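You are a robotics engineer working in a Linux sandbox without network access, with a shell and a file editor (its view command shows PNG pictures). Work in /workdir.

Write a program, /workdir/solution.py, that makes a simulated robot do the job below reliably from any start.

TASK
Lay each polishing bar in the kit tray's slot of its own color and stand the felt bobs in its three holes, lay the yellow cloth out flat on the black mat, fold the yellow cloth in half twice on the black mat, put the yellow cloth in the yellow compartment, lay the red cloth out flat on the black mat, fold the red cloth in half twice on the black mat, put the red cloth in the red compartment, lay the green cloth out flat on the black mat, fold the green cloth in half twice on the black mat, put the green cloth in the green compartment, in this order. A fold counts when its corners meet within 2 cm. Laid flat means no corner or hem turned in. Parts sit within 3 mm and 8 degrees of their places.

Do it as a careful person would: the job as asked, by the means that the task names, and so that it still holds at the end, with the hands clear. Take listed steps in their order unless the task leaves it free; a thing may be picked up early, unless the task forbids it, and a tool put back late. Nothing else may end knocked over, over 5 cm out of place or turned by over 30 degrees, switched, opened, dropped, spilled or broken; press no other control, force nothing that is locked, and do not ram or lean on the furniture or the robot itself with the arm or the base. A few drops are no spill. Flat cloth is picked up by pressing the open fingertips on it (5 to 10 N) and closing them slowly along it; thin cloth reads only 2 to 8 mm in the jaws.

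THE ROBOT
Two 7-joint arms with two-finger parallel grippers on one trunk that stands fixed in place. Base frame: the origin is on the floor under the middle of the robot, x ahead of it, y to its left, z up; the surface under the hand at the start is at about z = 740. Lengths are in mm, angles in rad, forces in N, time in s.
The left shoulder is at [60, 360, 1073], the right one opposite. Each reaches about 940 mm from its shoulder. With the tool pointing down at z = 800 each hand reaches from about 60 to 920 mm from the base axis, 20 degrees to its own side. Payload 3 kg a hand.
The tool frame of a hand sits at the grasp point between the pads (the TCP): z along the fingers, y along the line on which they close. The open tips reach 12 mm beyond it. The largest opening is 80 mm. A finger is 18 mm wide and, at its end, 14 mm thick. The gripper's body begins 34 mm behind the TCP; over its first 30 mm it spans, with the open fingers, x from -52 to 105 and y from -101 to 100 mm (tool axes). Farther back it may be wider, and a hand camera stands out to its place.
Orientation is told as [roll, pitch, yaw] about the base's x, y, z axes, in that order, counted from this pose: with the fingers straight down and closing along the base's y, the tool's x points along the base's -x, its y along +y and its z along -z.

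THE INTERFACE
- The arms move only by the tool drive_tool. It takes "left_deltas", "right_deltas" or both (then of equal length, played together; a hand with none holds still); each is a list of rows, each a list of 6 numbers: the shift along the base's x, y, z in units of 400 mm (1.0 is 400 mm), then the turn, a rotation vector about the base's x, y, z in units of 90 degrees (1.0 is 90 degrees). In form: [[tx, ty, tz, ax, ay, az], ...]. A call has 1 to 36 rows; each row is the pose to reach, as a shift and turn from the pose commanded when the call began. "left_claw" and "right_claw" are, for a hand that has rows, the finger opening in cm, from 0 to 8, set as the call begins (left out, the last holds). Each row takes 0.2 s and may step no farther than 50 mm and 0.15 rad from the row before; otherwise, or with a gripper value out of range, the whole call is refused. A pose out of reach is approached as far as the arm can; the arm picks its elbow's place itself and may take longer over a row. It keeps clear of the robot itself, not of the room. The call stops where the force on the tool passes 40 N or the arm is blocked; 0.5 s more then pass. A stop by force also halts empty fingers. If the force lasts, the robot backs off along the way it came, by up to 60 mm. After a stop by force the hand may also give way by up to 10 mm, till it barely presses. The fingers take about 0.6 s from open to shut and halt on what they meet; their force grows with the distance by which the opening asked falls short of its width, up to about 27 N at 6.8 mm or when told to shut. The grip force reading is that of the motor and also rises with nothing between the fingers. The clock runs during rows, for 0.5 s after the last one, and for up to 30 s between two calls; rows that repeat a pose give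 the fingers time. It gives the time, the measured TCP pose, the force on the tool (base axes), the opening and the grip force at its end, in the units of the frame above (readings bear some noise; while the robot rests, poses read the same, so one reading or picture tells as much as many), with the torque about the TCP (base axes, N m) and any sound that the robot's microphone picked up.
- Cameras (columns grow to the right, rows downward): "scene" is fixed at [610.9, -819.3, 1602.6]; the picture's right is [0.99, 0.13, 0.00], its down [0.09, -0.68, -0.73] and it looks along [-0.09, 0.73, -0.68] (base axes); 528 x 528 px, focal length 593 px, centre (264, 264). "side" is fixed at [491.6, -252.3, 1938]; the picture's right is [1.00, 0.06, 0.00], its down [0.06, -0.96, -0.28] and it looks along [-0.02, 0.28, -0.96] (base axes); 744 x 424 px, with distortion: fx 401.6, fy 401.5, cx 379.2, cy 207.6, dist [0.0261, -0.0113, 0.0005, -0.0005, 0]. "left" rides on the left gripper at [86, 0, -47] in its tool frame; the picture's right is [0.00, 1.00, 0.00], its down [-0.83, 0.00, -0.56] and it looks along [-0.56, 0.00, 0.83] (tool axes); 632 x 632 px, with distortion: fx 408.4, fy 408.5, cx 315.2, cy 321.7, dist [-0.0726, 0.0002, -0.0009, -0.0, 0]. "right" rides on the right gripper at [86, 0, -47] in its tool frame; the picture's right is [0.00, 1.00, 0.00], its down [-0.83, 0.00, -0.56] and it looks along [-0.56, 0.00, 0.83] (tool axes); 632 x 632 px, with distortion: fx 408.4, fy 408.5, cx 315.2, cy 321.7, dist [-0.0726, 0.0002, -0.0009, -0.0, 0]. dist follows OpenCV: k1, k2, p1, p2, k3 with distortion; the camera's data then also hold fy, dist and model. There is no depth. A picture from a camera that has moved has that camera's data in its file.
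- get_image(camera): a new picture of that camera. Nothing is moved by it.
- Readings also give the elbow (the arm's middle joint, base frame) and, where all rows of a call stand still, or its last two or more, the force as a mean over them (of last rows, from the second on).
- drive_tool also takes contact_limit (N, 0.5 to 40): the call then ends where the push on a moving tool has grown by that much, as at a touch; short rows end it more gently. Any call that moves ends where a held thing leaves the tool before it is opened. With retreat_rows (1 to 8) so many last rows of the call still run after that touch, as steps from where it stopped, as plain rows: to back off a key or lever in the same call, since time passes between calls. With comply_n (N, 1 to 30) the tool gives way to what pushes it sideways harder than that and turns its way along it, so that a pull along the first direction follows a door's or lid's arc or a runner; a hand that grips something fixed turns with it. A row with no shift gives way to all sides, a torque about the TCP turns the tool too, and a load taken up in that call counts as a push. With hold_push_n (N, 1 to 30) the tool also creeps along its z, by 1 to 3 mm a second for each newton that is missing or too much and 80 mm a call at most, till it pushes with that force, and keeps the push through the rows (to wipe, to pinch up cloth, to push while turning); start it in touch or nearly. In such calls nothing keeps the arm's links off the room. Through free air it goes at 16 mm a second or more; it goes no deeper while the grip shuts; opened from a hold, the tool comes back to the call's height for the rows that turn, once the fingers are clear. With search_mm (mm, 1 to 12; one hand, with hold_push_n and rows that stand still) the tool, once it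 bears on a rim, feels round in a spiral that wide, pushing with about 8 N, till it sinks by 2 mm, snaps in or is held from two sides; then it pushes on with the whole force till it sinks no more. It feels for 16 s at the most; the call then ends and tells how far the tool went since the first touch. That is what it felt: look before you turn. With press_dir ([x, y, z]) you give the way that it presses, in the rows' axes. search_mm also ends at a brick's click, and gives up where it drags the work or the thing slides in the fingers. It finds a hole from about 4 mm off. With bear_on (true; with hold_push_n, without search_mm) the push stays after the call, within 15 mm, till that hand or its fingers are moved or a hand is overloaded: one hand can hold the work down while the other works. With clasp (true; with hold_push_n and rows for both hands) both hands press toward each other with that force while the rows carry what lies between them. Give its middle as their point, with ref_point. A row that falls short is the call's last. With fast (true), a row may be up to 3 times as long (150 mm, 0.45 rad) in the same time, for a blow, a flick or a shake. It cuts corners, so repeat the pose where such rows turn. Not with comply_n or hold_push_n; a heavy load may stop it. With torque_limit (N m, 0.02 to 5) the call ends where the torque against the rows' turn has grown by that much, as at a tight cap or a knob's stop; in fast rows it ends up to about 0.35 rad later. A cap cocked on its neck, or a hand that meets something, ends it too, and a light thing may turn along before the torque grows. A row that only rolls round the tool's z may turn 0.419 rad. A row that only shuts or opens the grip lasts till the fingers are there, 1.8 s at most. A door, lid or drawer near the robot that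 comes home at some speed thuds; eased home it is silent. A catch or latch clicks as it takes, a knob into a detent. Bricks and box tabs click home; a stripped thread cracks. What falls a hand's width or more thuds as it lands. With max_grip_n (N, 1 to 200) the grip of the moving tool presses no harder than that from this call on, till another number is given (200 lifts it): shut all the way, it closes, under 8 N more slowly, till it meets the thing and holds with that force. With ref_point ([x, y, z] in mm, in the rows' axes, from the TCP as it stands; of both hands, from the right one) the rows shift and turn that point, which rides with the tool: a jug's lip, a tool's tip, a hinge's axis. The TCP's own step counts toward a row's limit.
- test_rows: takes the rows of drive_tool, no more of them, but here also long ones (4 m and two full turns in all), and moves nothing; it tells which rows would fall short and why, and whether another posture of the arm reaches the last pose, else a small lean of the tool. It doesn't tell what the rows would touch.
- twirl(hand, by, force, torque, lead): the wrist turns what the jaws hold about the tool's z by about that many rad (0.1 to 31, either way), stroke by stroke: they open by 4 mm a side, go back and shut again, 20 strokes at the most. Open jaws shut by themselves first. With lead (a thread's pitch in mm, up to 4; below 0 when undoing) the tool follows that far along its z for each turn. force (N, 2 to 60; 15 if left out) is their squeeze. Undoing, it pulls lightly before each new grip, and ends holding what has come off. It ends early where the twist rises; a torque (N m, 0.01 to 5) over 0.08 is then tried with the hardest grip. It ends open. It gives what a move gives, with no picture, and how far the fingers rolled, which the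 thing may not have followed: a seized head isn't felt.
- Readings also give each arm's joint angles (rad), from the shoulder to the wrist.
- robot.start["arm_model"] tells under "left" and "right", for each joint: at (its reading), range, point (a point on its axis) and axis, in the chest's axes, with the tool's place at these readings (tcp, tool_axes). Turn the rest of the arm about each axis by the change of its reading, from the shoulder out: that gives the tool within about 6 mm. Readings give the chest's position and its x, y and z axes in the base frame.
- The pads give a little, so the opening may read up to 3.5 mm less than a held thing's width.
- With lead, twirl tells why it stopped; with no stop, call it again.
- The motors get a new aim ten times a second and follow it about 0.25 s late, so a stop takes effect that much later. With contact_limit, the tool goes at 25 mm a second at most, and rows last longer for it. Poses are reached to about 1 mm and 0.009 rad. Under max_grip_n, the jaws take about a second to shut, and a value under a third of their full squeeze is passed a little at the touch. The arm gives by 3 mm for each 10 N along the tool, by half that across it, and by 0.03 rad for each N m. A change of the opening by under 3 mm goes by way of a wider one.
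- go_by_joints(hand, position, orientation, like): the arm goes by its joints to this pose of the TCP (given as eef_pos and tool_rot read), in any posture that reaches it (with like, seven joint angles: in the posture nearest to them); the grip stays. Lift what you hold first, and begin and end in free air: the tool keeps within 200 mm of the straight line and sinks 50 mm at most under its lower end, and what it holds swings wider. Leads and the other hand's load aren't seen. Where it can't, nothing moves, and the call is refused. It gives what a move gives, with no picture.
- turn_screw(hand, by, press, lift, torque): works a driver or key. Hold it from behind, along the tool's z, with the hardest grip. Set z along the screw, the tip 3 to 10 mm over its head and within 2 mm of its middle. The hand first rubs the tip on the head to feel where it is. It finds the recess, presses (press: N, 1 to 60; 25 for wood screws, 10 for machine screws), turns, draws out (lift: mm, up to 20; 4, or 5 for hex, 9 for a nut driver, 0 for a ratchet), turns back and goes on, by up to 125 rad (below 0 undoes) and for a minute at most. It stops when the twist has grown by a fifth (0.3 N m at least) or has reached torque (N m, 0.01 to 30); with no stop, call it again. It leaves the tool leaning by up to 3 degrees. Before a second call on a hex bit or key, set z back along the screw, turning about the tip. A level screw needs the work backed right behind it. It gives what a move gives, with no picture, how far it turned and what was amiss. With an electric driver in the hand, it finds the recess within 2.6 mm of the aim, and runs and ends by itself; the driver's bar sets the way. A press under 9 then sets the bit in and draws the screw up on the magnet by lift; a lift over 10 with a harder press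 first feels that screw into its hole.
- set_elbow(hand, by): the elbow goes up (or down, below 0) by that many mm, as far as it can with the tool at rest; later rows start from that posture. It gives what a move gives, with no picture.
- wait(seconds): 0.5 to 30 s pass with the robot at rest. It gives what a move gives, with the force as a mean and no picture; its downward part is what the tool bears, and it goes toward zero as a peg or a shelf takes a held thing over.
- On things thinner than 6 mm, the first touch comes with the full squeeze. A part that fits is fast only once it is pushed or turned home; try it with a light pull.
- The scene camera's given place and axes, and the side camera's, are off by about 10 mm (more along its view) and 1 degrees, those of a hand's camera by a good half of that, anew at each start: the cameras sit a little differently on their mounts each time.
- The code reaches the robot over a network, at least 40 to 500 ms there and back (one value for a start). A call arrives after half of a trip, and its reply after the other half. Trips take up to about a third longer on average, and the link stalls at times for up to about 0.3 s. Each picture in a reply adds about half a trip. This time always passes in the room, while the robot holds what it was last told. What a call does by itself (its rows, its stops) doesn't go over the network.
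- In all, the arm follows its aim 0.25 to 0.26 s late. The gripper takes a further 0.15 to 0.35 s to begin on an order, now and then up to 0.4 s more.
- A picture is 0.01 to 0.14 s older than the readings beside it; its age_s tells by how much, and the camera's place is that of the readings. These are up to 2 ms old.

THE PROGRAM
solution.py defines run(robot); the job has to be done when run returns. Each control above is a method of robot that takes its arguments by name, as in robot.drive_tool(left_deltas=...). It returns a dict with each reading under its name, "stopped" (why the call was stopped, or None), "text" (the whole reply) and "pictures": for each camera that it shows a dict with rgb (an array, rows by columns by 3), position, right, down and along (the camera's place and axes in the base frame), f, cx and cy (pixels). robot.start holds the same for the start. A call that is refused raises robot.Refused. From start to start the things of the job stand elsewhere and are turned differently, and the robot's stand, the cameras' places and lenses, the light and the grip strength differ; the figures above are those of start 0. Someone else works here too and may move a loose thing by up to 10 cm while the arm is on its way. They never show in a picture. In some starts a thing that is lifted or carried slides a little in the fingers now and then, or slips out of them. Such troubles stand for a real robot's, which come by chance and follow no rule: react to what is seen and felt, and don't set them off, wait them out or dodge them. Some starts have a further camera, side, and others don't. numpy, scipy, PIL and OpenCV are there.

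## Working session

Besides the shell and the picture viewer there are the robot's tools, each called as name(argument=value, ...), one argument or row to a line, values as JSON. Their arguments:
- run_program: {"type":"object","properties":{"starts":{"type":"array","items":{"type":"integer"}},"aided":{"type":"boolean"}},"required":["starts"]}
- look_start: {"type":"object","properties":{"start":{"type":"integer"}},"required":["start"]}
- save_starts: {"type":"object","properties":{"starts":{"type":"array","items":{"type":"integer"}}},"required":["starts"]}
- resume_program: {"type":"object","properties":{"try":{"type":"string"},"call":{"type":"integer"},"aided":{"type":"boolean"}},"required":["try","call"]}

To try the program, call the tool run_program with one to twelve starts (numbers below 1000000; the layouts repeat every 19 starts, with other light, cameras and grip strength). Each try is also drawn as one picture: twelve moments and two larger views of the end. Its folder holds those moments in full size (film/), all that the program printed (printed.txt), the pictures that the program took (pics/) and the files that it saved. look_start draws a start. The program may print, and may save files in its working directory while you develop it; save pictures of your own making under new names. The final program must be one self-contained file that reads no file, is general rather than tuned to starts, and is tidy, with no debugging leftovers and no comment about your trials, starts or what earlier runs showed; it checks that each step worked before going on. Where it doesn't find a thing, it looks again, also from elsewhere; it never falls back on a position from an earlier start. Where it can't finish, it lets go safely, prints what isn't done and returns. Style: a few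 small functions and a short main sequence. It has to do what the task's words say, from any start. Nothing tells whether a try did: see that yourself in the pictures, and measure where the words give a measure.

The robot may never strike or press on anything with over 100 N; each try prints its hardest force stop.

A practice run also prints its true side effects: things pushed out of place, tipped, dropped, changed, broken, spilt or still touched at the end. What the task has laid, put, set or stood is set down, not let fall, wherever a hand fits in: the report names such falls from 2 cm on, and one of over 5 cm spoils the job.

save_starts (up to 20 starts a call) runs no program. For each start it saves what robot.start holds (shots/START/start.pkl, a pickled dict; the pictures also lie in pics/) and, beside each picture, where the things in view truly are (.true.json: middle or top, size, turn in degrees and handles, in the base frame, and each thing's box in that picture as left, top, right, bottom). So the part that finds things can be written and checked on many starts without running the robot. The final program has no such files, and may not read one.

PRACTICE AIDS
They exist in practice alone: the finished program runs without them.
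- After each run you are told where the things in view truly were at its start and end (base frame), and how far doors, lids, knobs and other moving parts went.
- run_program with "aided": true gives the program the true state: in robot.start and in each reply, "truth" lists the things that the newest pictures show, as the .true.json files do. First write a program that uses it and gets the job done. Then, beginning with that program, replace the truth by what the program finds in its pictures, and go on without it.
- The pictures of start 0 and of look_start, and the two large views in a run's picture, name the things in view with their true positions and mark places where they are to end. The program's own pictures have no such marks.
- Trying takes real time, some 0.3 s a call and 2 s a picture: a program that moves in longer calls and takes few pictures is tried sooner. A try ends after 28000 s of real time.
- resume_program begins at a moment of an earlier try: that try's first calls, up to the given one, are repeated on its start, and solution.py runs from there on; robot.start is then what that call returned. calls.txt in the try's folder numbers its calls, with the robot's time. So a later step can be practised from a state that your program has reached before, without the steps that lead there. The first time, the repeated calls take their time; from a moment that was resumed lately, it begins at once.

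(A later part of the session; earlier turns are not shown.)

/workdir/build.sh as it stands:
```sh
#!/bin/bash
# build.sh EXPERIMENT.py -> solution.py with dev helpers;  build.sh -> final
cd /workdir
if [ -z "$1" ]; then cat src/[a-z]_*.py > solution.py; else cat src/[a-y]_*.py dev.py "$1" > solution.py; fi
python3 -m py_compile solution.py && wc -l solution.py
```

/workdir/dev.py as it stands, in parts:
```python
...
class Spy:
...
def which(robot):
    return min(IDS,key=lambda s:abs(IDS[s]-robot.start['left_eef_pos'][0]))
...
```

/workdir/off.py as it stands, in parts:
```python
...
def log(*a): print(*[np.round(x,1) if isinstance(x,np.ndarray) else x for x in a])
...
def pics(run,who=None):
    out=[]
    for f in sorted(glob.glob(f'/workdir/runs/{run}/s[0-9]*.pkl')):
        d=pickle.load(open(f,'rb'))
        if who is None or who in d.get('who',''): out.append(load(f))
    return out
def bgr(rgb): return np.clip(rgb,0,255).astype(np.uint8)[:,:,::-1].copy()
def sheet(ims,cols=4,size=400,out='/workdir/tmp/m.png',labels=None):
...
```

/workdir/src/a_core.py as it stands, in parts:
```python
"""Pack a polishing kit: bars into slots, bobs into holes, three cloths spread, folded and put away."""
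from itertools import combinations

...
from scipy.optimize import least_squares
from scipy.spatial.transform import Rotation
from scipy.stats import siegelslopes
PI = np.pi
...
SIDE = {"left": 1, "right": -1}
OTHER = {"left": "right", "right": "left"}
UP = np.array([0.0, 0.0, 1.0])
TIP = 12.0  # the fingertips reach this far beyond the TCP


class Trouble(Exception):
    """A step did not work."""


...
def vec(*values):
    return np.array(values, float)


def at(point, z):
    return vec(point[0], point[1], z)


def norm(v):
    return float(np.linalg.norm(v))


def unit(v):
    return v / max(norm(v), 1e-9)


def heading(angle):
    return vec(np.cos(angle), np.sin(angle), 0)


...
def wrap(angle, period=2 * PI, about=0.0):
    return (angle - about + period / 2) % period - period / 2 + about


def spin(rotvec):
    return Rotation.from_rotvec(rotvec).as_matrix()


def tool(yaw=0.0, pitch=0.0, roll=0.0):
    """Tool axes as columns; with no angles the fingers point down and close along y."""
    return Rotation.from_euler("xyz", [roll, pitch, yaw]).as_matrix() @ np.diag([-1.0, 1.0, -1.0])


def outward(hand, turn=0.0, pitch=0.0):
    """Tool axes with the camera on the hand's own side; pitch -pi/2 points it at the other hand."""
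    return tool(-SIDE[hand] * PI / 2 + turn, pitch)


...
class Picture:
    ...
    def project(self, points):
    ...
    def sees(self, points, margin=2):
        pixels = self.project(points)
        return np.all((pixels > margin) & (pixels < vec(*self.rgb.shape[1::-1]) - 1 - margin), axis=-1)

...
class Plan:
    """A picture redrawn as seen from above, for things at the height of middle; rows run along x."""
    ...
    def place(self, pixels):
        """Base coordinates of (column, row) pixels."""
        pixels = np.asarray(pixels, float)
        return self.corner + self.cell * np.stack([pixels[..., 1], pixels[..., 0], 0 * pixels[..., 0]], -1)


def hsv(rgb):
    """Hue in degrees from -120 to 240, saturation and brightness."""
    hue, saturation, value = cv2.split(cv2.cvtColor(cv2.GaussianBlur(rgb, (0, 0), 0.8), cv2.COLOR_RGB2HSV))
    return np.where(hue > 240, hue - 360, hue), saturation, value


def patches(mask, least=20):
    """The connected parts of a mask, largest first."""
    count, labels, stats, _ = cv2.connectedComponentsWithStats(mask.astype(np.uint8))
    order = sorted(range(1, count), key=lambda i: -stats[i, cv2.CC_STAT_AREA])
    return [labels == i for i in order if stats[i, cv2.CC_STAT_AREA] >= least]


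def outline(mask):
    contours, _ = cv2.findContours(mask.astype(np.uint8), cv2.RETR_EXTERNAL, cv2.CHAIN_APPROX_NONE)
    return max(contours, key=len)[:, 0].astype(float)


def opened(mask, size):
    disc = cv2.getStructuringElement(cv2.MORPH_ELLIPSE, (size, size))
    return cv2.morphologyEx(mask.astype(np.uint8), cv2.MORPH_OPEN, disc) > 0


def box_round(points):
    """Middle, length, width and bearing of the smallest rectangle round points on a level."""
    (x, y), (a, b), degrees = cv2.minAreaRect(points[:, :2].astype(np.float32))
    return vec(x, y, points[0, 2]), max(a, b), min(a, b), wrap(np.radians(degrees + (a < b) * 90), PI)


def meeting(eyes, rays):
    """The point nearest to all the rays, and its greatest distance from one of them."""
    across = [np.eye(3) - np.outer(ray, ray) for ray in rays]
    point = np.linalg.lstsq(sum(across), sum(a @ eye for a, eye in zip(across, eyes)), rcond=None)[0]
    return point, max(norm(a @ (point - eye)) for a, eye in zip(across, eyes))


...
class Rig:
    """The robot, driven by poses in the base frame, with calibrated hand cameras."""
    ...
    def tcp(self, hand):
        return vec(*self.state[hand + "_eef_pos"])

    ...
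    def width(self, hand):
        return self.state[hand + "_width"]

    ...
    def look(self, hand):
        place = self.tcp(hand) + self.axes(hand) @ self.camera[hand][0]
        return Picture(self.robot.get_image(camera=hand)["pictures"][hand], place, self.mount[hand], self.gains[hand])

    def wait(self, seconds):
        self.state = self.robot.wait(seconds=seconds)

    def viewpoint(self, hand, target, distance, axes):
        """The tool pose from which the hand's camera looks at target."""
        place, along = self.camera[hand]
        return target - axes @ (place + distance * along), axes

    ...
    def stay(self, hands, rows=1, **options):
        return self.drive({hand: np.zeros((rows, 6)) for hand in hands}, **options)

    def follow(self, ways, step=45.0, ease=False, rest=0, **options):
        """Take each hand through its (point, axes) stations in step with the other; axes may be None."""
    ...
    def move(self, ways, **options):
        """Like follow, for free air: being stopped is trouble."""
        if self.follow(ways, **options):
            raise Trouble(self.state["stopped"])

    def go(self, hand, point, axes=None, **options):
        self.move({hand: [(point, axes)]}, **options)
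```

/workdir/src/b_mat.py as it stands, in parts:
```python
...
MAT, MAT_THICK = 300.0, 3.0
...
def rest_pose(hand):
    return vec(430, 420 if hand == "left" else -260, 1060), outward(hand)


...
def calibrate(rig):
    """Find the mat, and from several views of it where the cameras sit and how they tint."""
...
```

View /workdir/tmp/m.png

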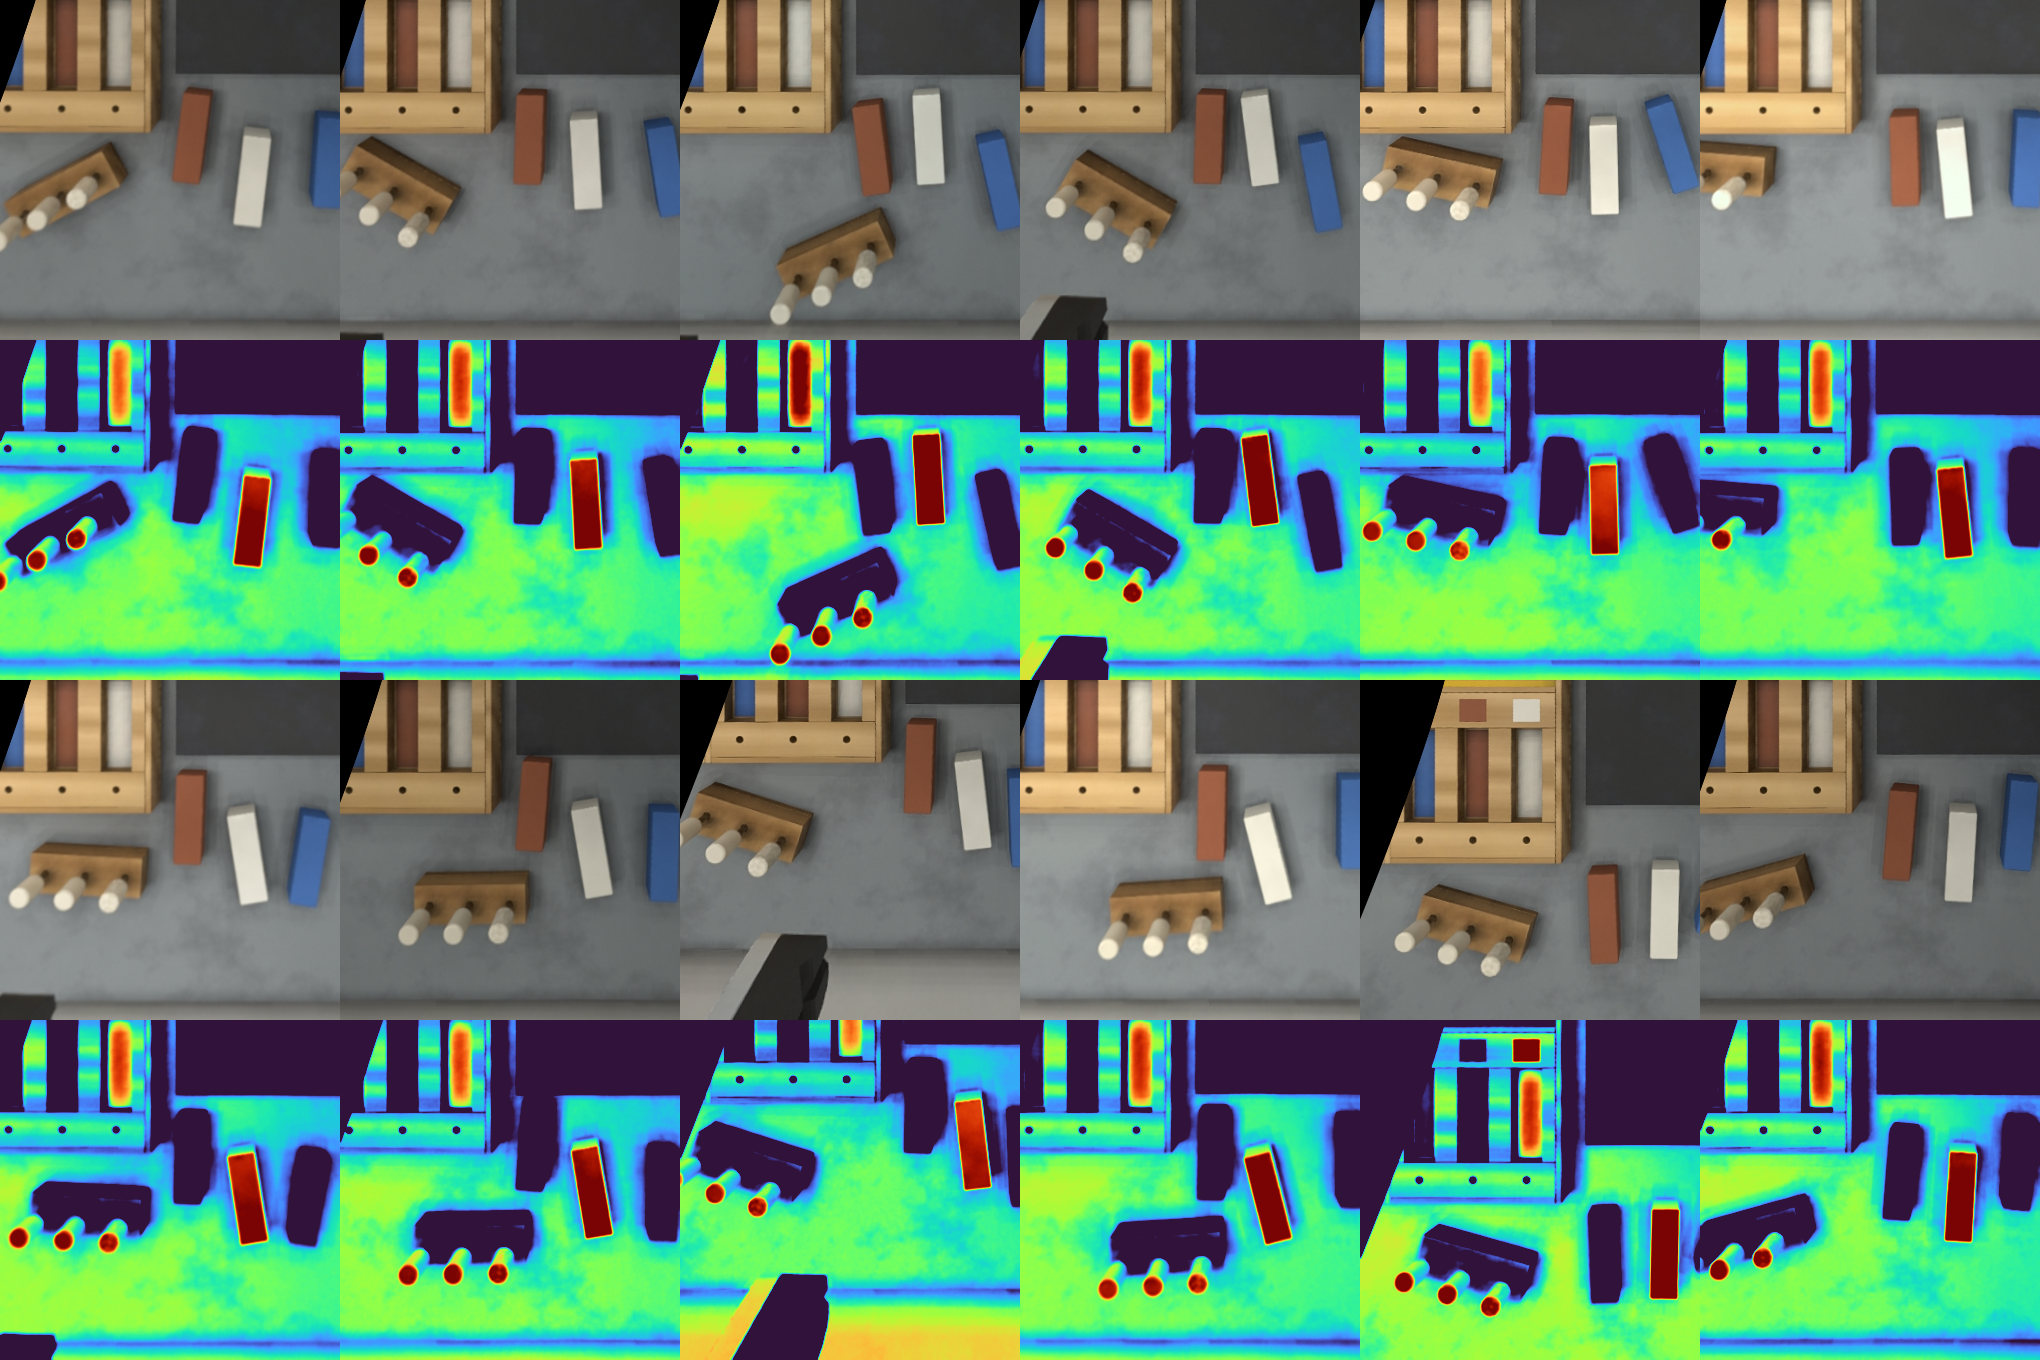

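```bash
cd /workdir; python3 - <<'EOF'
s=open('src/a_core.py').read()
s=s.replace('''TIP = 12.0  # the fingertips reach this far beyond the TCP
''','''TIP = 12.0  # the fingertips reach this far beyond the TCP
COLOURS = {  # ranges of hue and saturation
    "white": (-120, 240, 0.0, 0.24), "blue": (200, 235, 0.3, 1.0), "brown": (11, 26, 0.35, 1.0),
    "yellow": (38.5, 66, 0.58, 1.0), "red": (-25, 10.5, 0.35, 1.0), "green": (100, 160, 0.22, 1.0),
}
''')
a=s.index('def hsv('); b=s.index('def patches')
s=s[:a]+'''def coloured(rgb, colour):
    """Brightness where the picture has this colour, zero elsewhere."""
    hue, saturation, value = cv2.split(cv2.cvtColor(cv2.GaussianBlur(rgb, (0, 0), 0.8), cv2.COLOR_RGB2HSV))
    hue = wrap(hue, 360, 60)
    first, last, palest, deepest = COLOURS[colour]
    return value * ((first <= hue) & (hue <= last) & (palest <= saturation) & (saturation <= deepest) & (value > 14))


'''+s[b:]
s=s.replace('''def meeting(eyes''','''def faces(plan, colour, length, width, slack):
    """Middle and bearing of each evenly lit face of this colour and size, brightest first."""
    light, found = coloured(plan.rgb, colour), []
    peaks = cv2.GaussianBlur(light, (0, 0), 2.5 / plan.cell)
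    for _ in range(25):
        spot = np.unravel_index(peaks.argmax(), peaks.shape)
        if peaks[spot] < 45:
            break
        labels = cv2.connectedComponents(opened(light > 0.8 * peaks[spot], 5).astype(np.uint8))[1]
        face = (labels == labels[spot]) & (labels > 0)
        if face.any():
            middle, long, short, yaw = box_round(plan.place(outline(face)))
            if max(abs(long - length), abs(short - width)) < slack and face.sum() * plan.cell ** 2 > 0.7 * long * short:
                found.append((plan.place(np.mean(np.nonzero(face), axis=1)[::-1]), yaw))
        face[spot] = True
        peaks[grown(face, int(12 / plan.cell))] = 0
    return found


def meeting(eyes''')
s=s.replace('''def opened(mask, size):
    disc = cv2.getStructuringElement(cv2.MORPH_ELLIPSE, (size, size))
    return cv2.morphologyEx(mask.astype(np.uint8), cv2.MORPH_OPEN, disc) > 0
''','''def grown(mask, size):
    return cv2.dilate(mask.astype(np.uint8), cv2.getStructuringElement(cv2.MORPH_ELLIPSE, (size | 1, size | 1))) > 0


def opened(mask, size):
    return grown(~grown(~mask, size), size)
''')
open('src/a_core.py','w').write(s)
s=open('off.py').read()
s+='''
def hsv(rgb):
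    hue, saturation, value = cv2.split(cv2.cvtColor(cv2.GaussianBlur(rgb, (0, 0), 0.8), cv2.COLOR_RGB2HSV))
    return np.where(hue > 240, hue - 360, hue), saturation, value
'''
open('off.py','w').write(s)
EOF
cat > tmp/v12.py <<'EOF'
from off import *
import time, collections
E=collections.defaultdict(list)
for s in [0,1,2,9,10,11,13,14,15,16,17,18]:
    P=pics('009_start%d'%s,'tray_view'); sh=vec(-50,50,0) if s==15 else vec(50,50,0) if s==17 else vec(0,0,0)
    for i in (0,6,8,9):
        p=P[i]; T=p.d['truth']; t0=time.time()
        def chk(name,f,true):
            for q,yaw in true:
                if not p.sees(q,60) or p.project(q)[1]>420: continue
                if not f: print(s,i,name,'none'); continue
                m,y=min(f,key=lambda a:norm(a[0]-q))
                if norm(m-q)>4: print(s,i,name,'miss',m,q); continue
                E[name].append(np.r_[(m-q)[:2],np.degrees(wrap(y-yaw,PI)) if yaw is not None else 0])
            ex=[m.round() for m,y in f if min([norm(m-q) for q,_ in true]+[99])>5]
            if ex: E['extra '+name].append(ex[0]-sh)
        pl=Plan(p,vec(650,-50,764),280,1.0)
        for c in ('blue','brown','white'):
            chk(c,faces(pl,c,90,28,5),[(at(t['centre'],764),np.radians(t['yaw']+90)) for t in T if c+' pol' in t['name']])
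        pl=Plan(p,vec(720,-100,798),200,.8)
        chk('bob',faces(pl,'white',17,17,3.5),[(at(t['centre'],798),None) for t in T if 'bob' in t['name']])
        pl=Plan(p,vec(560,-120,774),160,.7)
        for c,y in (('blue',-174),('brown',-122),('white',-70)): chk('sq'+c,faces(pl,c,25,21,3.5),[(vec(530,y,774)+sh,None)])
        if i==0:
            pl=Plan(p,vec(510,-200,746),250,1.5)
            for c,q in (('yellow',(427,-122)),('red',(427,-288)),('green',(593,-288))): chk('d'+c,faces(pl,c,64,64,8),[(at(q,746)+sh,None)])
print(time.time()-t0)
for k,v in E.items(): print(k,len(v),np.round(np.mean(v,0),2),np.round(np.std(v,0),2),np.round(np.abs(v).max(0),1))
EOF
./py tmp/v12.py
```

```text
0 6 bob miss [725.20585366 -94.29073171 798.        ] [ 747. -129.  798.]
0 6 bob miss [725.20585366 -94.29073171 798.        ] [ 766. -165.  798.]
2 6 bob miss [811.65106383 -36.99148936 798.        ] [797.   0. 798.]
9 6 bob miss [ 733.23917995 -132.43189066  798.        ] [776. -63. 798.]
9 6 bob miss [ 733.23917995 -132.43189066  798.        ] [756. -98. 798.]
14 6 bob none
14 6 bob none
14 6 bob none
15 6 bob miss [ 697.73471503 -127.86321244  798.        ] [712. -91. 798.]
17 6 bob miss [798.43588391 -80.52770449 798.        ] [811. -42. 798.]
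0.3814811706542969
sqblue 14 [-0.02 -0.11  0.  ] [0.44 0.51 0.  ] [0.9 1.4 0. ]
sqbrown 19 [ 0.12 -0.12  0.  ] [0.41 0.45 0.  ] [1.2 1.2 0. ]
sqwhite 38 [0.07 0.03 0.  ] [0.41 0.42 0.  ] [1.2 1.4 0. ]
dyellow 12 [-0.17 -0.2   0.  ] [0.37 0.5  0.  ] [1.  1.2 0. ]
dred 12 [-0.45 -0.3   0.  ] [0.44 0.48 0.  ] [1.5 1.5 0. ]
dgreen 12 [-0.44 -0.36  0.  ] [0.48 0.67 0.  ] [1.7 2.1 0. ]
brown 35 [-0.88 -0.06  0.15] [0.6  0.53 0.41] [2.1 1.2 1. ]
white 34 [-0.93 -0.43 -0.02] [0.51 0.53 0.38] [2.  1.7 0.8]
bob 68 [-1.93  0.61  0.  ] [0.53 0.7  0.  ] [2.9 2.4 0. ]
blue 24 [-0.51 -0.41  0.28] [0.76 0.42 0.4 ] [2.  1.1 1.1]
extra brown 9 [ 604.89 -107.67  764.  ] [33.98 40.9   0.  ] [701. 123. 764.]
extra white 3 [593.33 -70.   764.  ] [0.47 0.   0.  ] [594.  70. 764.]
extra sqwhite 2 [719.5 -73.5 774. ] [ 38.5 103.5   0. ] [758. 177. 774.]
extra blue 1 [699. 139. 764.] [0. 0. 0.] [699. 139. 764.]
```

```bash
cd /workdir; python3 - <<'EOF'
s=open('src/a_core.py').read()
a=s.index('        labels = cv2.connectedComponents(opened(light'); b=s.index('        face[spot] = True')
s=s[:a]+'''        for share in (0.88, 0.8):
            labels = cv2.connectedComponents(opened(light > share * peaks[spot], 5).astype(np.uint8))[1]
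            face = (labels == labels[spot]) & (labels > 0)
            if face.any():
                middle, long, short, yaw = box_round(plan.place(outline(face)))
                full = face.sum() * plan.cell ** 2 > 0.7 * long * short
                if full and max(abs(long - length), abs(short - width)) < slack:
                    found.append((middle, yaw))
                    break
'''+s[b:]
open('src/a_core.py','w').write(s)
EOF
./py tmp/v12.py; grep -h "^test\|would" runs/*/log.txt runs/*/printed.txt | cut -c1-300 | head -5
```

```text
0.8876571655273438
sqblue 14 [-0.15 -0.14  0.  ] [0.47 0.54 0.  ] [1.2 1.4 0. ]
sqbrown 19 [ 0.09 -0.14  0.  ] [0.35 0.51 0.  ] [0.9 1.5 0. ]
sqwhite 38 [0.06 0.05 0.  ] [0.44 0.41 0.  ] [1.2 1.4 0. ]
dyellow 12 [-0.09 -0.36  0.  ] [0.43 0.59 0.  ] [0.9 1.8 0. ]
dred 12 [-0.34 -0.43  0.  ] [0.56 0.61 0.  ] [1.5 1.5 0. ]
dgreen 12 [-0.38 -0.38  0.  ] [0.5  0.71 0.  ] [1.8 2.2 0. ]
brown 35 [-0.91 -0.1   0.05] [0.63 0.55 0.4 ] [2.5 1.  1. ]
white 34 [-0.93 -0.44  0.04] [0.46 0.53 0.39] [1.9 1.6 0.7]
bob 78 [-1.67  0.36  0.  ] [0.54 0.69 0.  ] [2.6 2.4 0. ]
blue 24 [-0.98 -0.52  0.23] [0.64 0.47 0.5 ] [2.1 1.4 2. ]
extra brown 9 [ 592.89 -122.    764.  ] [0.31 0.67 0.  ] [593. 123. 764.]
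extra white 3 [593.33 -70.   764.  ] [0.47 0.   0.  ] [594.  70. 764.]
extra sqwhite 2 [718.5 -73.5 774. ] [ 37.5 103.5   0. ] [756. 177. 774.]
extra blue 1 [694. 139. 764.] [0. 0. 0.] [694. 139. 764.]
```

```bash
cd /workdir; python3 - <<'EOF'
s=open('src/b_mat.py').read()
s=s.replace('''vec(430, 420 if hand == "left" else -260, 1060)''','''vec(430, SIDE[hand] * 430, 1060)''')
open('src/b_mat.py','w').write(s)
EOF
cat > src/c_parts.py <<'EOF'
# ---------------------------------------------------------------- bars and bobs

BAR_COLOURS = ("white", "brown", "blue")
BAR_LENGTH, BAR_WIDTH, BAR_HEIGHT = 90.0, 28.0, 24.0
BOB_WIDTH, BOB_LENGTH, BOB_TOP = 18.0, 52.0, 58.0
TRAY_HEIGHT, TRAY_FLOOR = 34.0, 6.0
SLOT_PITCH, MARK_TO_SLOT, SLOT_DEPTH, HOLE_DEPTH = 52.0, 63.0, 10.0, 16.0
SURVEY = ((0, 0, 380), (0, 0, 500), (-60, 170, 450), (-60, -170, 450), (-200, 0, 450))  # shift in x and y, distance


class Insert:
    """The part of the tray with the slots and holes, known from the coloured mark before each slot."""

    def __init__(self, marks):
        self.yaw = wrap(box_round(np.array(list(marks.values())))[3] + PI / 2, PI)
        ahead, across, row = heading(self.yaw), heading(self.yaw + PI / 2), np.mean(list(marks.values()), axis=0)
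        self.middle = row + MARK_TO_SLOT * ahead
        self.slots = {colour: self.middle + across * SLOT_PITCH * round((mark - row) @ across / SLOT_PITCH)
                      for colour, mark in marks.items()}
        self.holes = [self.middle + MARK_TO_SLOT * ahead + across * SLOT_PITCH * i for i in (-1, 0, 1)]

    def covers(self, point):
        offset = (point - self.middle) @ spin(UP * self.yaw)
        return max(abs(offset[:2])) < 80


def find_insert(picture, near):
    plan = Plan(picture, near, 200, 0.6)
    for marks in product(*([middle for middle, _ in faces(plan, colour, 25, 21, 3.5)] for colour in BAR_COLOURS)):
        gaps = sorted(norm(a - b) for a, b in combinations(marks, 2))
        if np.allclose(gaps, vec(1, 1, 2) * SLOT_PITCH, atol=2.5):
            return Insert(dict(zip(BAR_COLOURS, marks)))
    return None


def find_bars(picture, colour, near):
    return faces(Plan(picture, near, 250), colour, BAR_LENGTH - 1, BAR_WIDTH - 1, 5)


def find_bobs(picture, near):
    return faces(Plan(picture, near, 220, 0.7), "white", BOB_WIDTH - 1, BOB_WIDTH - 1, 3.5)


def overreach(hand, point):
    """How far beyond the easy reach of an upright tool a point on the table lies."""
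    return norm(point[:2] - vec(60, SIDE[hand] * 360)) - 780


def upright(hand, point, yaw):
    """Tool axes for taking something there, leaning no more than the reach asks for."""
    return tool(yaw, -np.clip(overreach(hand, point) / 170, 0, 0.4))


def take_over(rig, hand):
    """Send the other hand to its rest, out of this one's way."""
    other = OTHER[hand]
    if norm(rig.tcp(other) - rest_pose(other)[0]) > 10:
        rig.move({other: [(at(rig.tcp(other), max(rig.tcp(other)[2], 950)), None), rest_pose(other)]})


def travel(rig, hand, point, axes, clear=890, **options):
    """Go there by way of a height that clears everything on the table."""
    here, way = rig.tcp(hand), []
    if norm((point - here)[:2]) > 30:
        way = [(at(end, clear), turned) for end, turned in ((here, None), (point, axes)) if end[2] < clear]
    rig.move({hand: way + [(point, axes)]}, **options)


def survey(rig, hand, near, find, what):
    """Look for something about near, from one place after another."""
    take_over(rig, hand)
    for dx, dy, distance in SURVEY:
        target = near + vec(dx, dy, 0)
        axes = tool(0, np.interp(target[0], [520, 720], [0.45, 0.1]))
        travel(rig, hand, *rig.viewpoint(hand, target, distance, axes), jaws=80, rest=1)
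        found = find(rig.look(hand))
        if found:
            return found
    raise Trouble(f"{what} is not in sight")


def pick_up(rig, hand, top, yaw, find, width, depth):
    """Take the part whose top was seen there, the TCP so deep below that top; find gives (top, yaw) pairs."""
    take_over(rig, hand)
    for _ in range(4):
        travel(rig, hand, top + 60 * UP, upright(hand, top, wrap(yaw, PI)), jaws=width + 8, rest=1)
        seen = [found for found in find(rig.look(hand), top) if norm(found[0] - top) < 130]
        if not seen:
            raise Trouble("the part is no longer there")
        was, (top, yaw) = top, min(seen, key=lambda found: norm(found[0] - top))
        if norm(top - was) < 8:
            break
    axes = upright(hand, top, wrap(yaw, PI))
    rig.go(hand, top + (TIP + 6) * UP, axes)
    blocked = rig.follow({hand: [(top - depth * UP, axes)]}, contact_limit=6)
    if not blocked:
        rig.stay([hand], jaws=0)
    holds = not blocked and abs(rig.width(hand) - width + 1.5) < 3.5
    grip = (rig.tcp(hand) - top) @ spin(UP * wrap(yaw, PI))
    if not holds:
        rig.stay([hand], jaws=width + 8)
    rig.go(hand, rig.tcp(hand) + 35 * UP, step=20)
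    if not holds:
        raise Trouble("the fingers missed the part")
    return grip


def lower_into(rig, hand, place, axes, depth, offsets):
    """Lower what is held, its foot at the rim when the TCP is at place, until it has sunk that deep."""
    for offset in offsets:
        rig.go(hand, place + offset + 4 * UP, axes, step=25, rest=1)
        rig.follow({hand: [(place + offset - (depth + 12) * UP, axes)]}, contact_limit=3, step=4)
        log('   sunk', place[2] - rig.tcp(hand)[2], offset)
        if rig.tcp(hand)[2] < place[2] - 0.6 * depth:
            return True
        rig.go(hand, at(rig.tcp(hand), place[2] + 4))
    return False
EOF
sed -i 's/from itertools import combinations/from itertools import combinations, product/' src/a_core.py
cat > src/d_hang.py <<'EOF'
# ---------------------------------------------------------------- a cloth in the air

CLOTH = 250.0
HANG_HEIGHT = 1270.0


def find_cloth(picture, colour, near, reach=300):
    """The plan round near and the largest piece of this colour in it that is no mere mark, or None."""
    plan = Plan(picture, near, reach)
    mask = ~opened(~(coloured(plan.rgb, colour) > 0), 7)
    parts = patches(opened(mask, 9), 5000)
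    return (plan, parts[0]) if parts else None


def heap_pinch(plan, mask, opening):
    """The outermost place on a heap where both fingers stand on it, and the tool's yaw for that."""
    depth = cv2.distanceTransform(mask.astype(np.uint8), cv2.DIST_L2, 5)
    cells = np.argwhere(mask)[::7]
    points, best = plan.place(cells[:, ::-1]), []
    for yaw in np.linspace(-1.2, 0.9, 8):
        reach = heading(yaw + PI / 2)[:2] * (opening / 2 + 7)
        footing = np.min([map_coordinates(depth, (cells + k * reach).T, order=0) for k in (-1, 0, 1)], axis=0)
        score = np.linalg.norm(points - points.mean(axis=0), axis=1) + 10 * np.minimum(footing - 10, 0)
        score -= 3 * np.maximum(np.linalg.norm(points[:, :2] - vec(60, 360), axis=1) - 740, 0) + 5 * abs(yaw)
        best.append((score.max(), points[score.argmax()], yaw))
    return max(best, key=lambda option: option[0])[1:]


def pinch(rig, hands, force=6):
    """Press the open fingers on the cloth and close them along it."""
    rig.stay(hands, 4, hold_push_n=force)
    rig.stay(hands, jaws=0, hold_push_n=force)


def watching(hand, station, turn=0.0):
    """The pose from which a hand's camera looks level at a cloth that hangs at station."""
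    axes = outward(hand, -SIDE[hand] * turn, 0.6 - PI / 2)
    return at(station - 300 * unit(at(axes[:, 2], 0)), 970), axes


def silhouette(picture, colour, apex):
    """Outline pixels of the cloth that hangs from apex."""
    parts = patches(opened(coloured(picture.rgb, colour) > 0, 3), 400)
    if not parts:
        raise Trouble("no cloth hangs from the hand")
    axis = picture.project(apex - np.outer(np.arange(40, 260, 20), UP))
    spread = lambda edge: cdist(axis, edge).min(axis=1).mean()
    return min(map(outline, parts), key=spread)


def lowest_ray(picture, edge, apex):
    rays = picture.rays(edge)
    facing = unit(at(apex - picture.eye, 0))
    height = rays[:, 2] * ((apex - picture.eye) @ facing) / (rays @ facing)
    return unit(rays[height < height.min() + 3].mean(axis=0))


def lowest_tip(rig, holder, colour):
    free, apex, eyes, rays = OTHER[holder], rig.tcp(holder), [], []
    for turn in (0.45, -0.3, 0.07):
        rig.go(free, *watching(free, apex, turn), jaws=80, rest=1)
        picture = rig.look(free)
        eyes.append(picture.eye)
        rays.append(lowest_ray(picture, silhouette(picture, colour, apex), apex))
    return meeting(eyes, rays)
EOF
sed -i 's/from scipy.spatial.transform import Rotation/from scipy.spatial.distance import cdist\nfrom scipy.spatial.transform import Rotation/' src/a_core.py
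cat > exp/e2.py <<'EOF'
def truth(robot,name,near):
    T=[t for t in robot.last.get('truth') or [] if name in t['name'] and 'centre' in t]
    if not T: return None
    t=min(T,key=lambda t:norm(vec(*t['centre'])-near)); return t['centre'],t.get('yaw'),t.get('tilt')
def parts(robot,rig,mat):
    table=mat[2]-MAT_THICK
    near=at(mat+vec(80,-250,0),table+TRAY_HEIGHT)
    insert=survey(rig,'right',near,lambda p:find_insert(p,near),'the tray'); log('insert',insert.middle,np.degrees(insert.yaw))
    rig.move({'right':[rest_pose('right')]})
    for colour in BAR_COLOURS:
      try:
        near=at(mat+vec(230,-70,0),table+BAR_HEIGHT)
        find=lambda p,near:[b for b in find_bars(p,colour,near) if not insert.covers(b[0])]
        top,yaw=survey(rig,'left',near,lambda p:find(p,near),'bar')[0]
        hand='left'
        grip=pick_up(rig,hand,top,yaw,find,BAR_WIDTH,-1.5); log('grip',grip,truth(robot,colour+' pol',top))
        pitch=rig.state[hand+'_tool_rot'][1]
        travel(rig,hand,insert.middle+vec(0,0,110),tool(insert.yaw,pitch),rest=1)
        insert=find_insert(rig.look(hand),insert.middle) or insert; log('insert',insert.middle,np.degrees(insert.yaw))
        place=insert.slots[colour]+spin(UP*insert.yaw)@grip+BAR_HEIGHT*UP; axes=tool(insert.yaw,pitch)
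        rig.go(hand,place+20*UP,axes,rest=1); rig.look(hand); robot.wait(seconds=.5); log('held',truth(robot,colour+' pol',place),rig.tcp(hand))
        ok=lower_into(rig,hand,place,axes,SLOT_DEPTH,[vec(x,y,0) for x,y in((0,0),(1.2,0),(-1.2,0),(0,1),(0,-1),(2.4,0),(-2.4,0))])
        rig.stay([hand],jaws=38); rig.go(hand,rig.tcp(hand)+90*UP,rest=1); rig.look(hand); robot.wait(seconds=.5)
        log('RESULT',colour,ok,truth(robot,colour+' pol',place))
      except Trouble as e: log('TROUBLE',e)
    for k in range(3):
      try:
        near=at(mat+vec(280,-240,0),table+BOB_TOP)
        find=lambda p,near:[(b[0],0.0) for b in find_bobs(p,near) if not insert.covers(b[0])]
        hand='right'
        top,yaw=min(survey(rig,hand,near,lambda p:find(p,near),'bob'),key=lambda b:b[0][0])
        grip=pick_up(rig,hand,top,yaw,find,BOB_WIDTH,8); log('grip',grip,truth(robot,'bob',top))
        pitch=rig.state[hand+'_tool_rot'][1]
        travel(rig,hand,insert.middle+vec(15,0,120),tool(insert.yaw,pitch),rest=1)
        insert=find_insert(rig.look(hand),insert.middle) or insert; log('insert',insert.middle,np.degrees(insert.yaw))
        place=insert.holes[k]+spin(UP*insert.yaw)@grip+BOB_LENGTH*UP; axes=tool(insert.yaw,pitch)
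        rig.go(hand,place+15*UP,axes,rest=1); rig.look(hand); robot.wait(seconds=.5); log('held',truth(robot,'bob',place),rig.tcp(hand))
        ok=lower_into(rig,hand,place,axes,HOLE_DEPTH,[vec(x,y,0) for x,y in((0,0),(.8,0),(-.8,0),(0,.8),(0,-.8),(1.6,0),(-1.6,0),(2.4,0),(-2.4,0))])
        rig.stay([hand],jaws=28); rig.go(hand,rig.tcp(hand)+70*UP,rest=1); rig.look(hand); robot.wait(seconds=.5)
        log('RESULT bob',k,ok,truth(robot,'bob',place))
      except Trouble as e: log('TROUBLE',e)
def hang(robot,rig,mat,colour):
    near=at(mat+vec(90,200,0),mat[2]+10)
    plan,mask=survey(rig,'left',near,lambda p:find_cloth(p,colour,near),'cloth')
    point,yaw=heap_pinch(plan,mask,40); log('heap',point,yaw)
    travel(rig,'left',at(point,830),tool(yaw),jaws=40)
    rig.follow({'left':[(at(point,mat[2]+20),None)]},step=20)
    pinch(rig,['left'])
    rig.follow({'left':[(rig.tcp('left')+40*UP,None)]},step=20)
    station=vec(470,100,HANG_HEIGHT); holder='left'
    rig.move({'left':[(at(point,1080),None),(station,outward('left'))],'right':[watching('right',station,.45)]},ease=True)
    for it in range(2):
        free=OTHER[holder]; s=SIDE[free]
        tip,err=lowest_tip(rig,holder,colour); log('tip',tip,err,'len',norm(tip-station))
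        level=outward(free,0,-PI/2); goal=at(tip,max(tip[2]+12,925))
        rig.go(free,goal+vec(0,s*110,0),level,jaws=60,rest=1); rig.look(free)
        rig.go(free,goal,step=35); rig.stay([free],jaws=0); rig.look(free)
        away=unit(goal-station)
        st=rig.follow({free:[(goal+45*away,None)]},contact_limit=3)
        ln=norm(rig.tcp(free)-rig.tcp(holder)); log('span',ln,st,rig.width(free))
        if not st:
            rig.go(free,goal+vec(0,s*110,0),jaws=60); continue
        d=np.clip(.7*ln,150,200)
        rig.follow({free:[(at(station,1050)+vec(0,s*90,0),outward(free,0,-.8)),(at(station,1160)+vec(0,s*20,0),outward(free))],holder:[(at(station,1190)+vec(0,-s*(d-120),0),None),(at(station,1120)+vec(0,s*(20-d),0),outward(holder,0,-.7))]},ease=True)
        rig.stay([holder],jaws=70)
        rig.follow({free:[(station,outward(free))],holder:[watching(holder,station,.45)]},ease=True)
        holder=free
    free=OTHER[holder]
    tip,err=lowest_tip(rig,holder,colour); log('tip',tip,err,'len',norm(tip-station))
    rig.look(holder)
    scan(rig,holder,station)
def scan(rig,holder,station):
    free=OTHER[holder]
    for a in np.linspace(-2.4,2.4,9):
        rig.go(holder,station,outward(holder,a),ease=True,rest=1); rig.look(free)
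    rig.go(holder,station,outward(holder,1.2),ease=True,rest=1); rig.look(free)
def run(robot):
    robot=Spy(robot); rig=Rig(robot); w=which(robot); log('layout',w)
    try:
        mat,yaw=calibrate(rig); log('mat',mat,np.degrees(yaw))
        parts(robot,rig,mat)
        hang(robot,rig,mat,('yellow','red','green')[w%3])
    except Exception: log(traceback.format_exc())
EOF
./build.sh exp/e2.py
cat > tmp/v13.py <<'EOF'
from off import *
ims=[]
for s in (0,15,17):
    P=pics('009_start%d'%s,'tray_view'); p=P[-1]
    log(find_insert(P[0],vec(560,-120,774)).middle,find_insert(P[1],vec(560,-120,774)).slots)
    for c in ('yellow','red','green'):
        plan,mask=find_cloth(p,c,vec(570,330,753)); pt,yaw=heap_pinch(plan,mask,40); im=bgr(plan.rgb); im[~mask]//=2
        for k in (-1,1):
            q=pt+k*27*heading(yaw+PI/2)-plan.corner; cv2.circle(im,(int(q[1]),int(q[0])),8,(255,0,255),2)
        ims.append(im)
sheet(ims,5,400)
EOF
./py tmp/v13.py
```

```text
681 solution.py
[ 592.5 -123.7  774. ] {'white': array([592.79776625, -70.36289634, 774.        ]), 'brown': array([ 592.49893938, -122.3620377 ,  774.        ]), 'blue': array([ 592.20011252, -174.36117906,  774.        ])}
[541.8 -72.2 774. ] {'white': array([542.5       , -19.69999313, 774.        ]), 'brown': array([542.5       , -71.69999313, 774.        ]), 'blue': array([ 542.5       , -123.69999313,  774.        ])}
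[643.4 -72.2 774. ] {'white': array([643.49997965, -19.79999797, 774.        ]), 'brown': array([643.49997965, -71.79999797, 774.        ]), 'blue': array([ 643.49997965, -123.79999797,  774.        ])}
```

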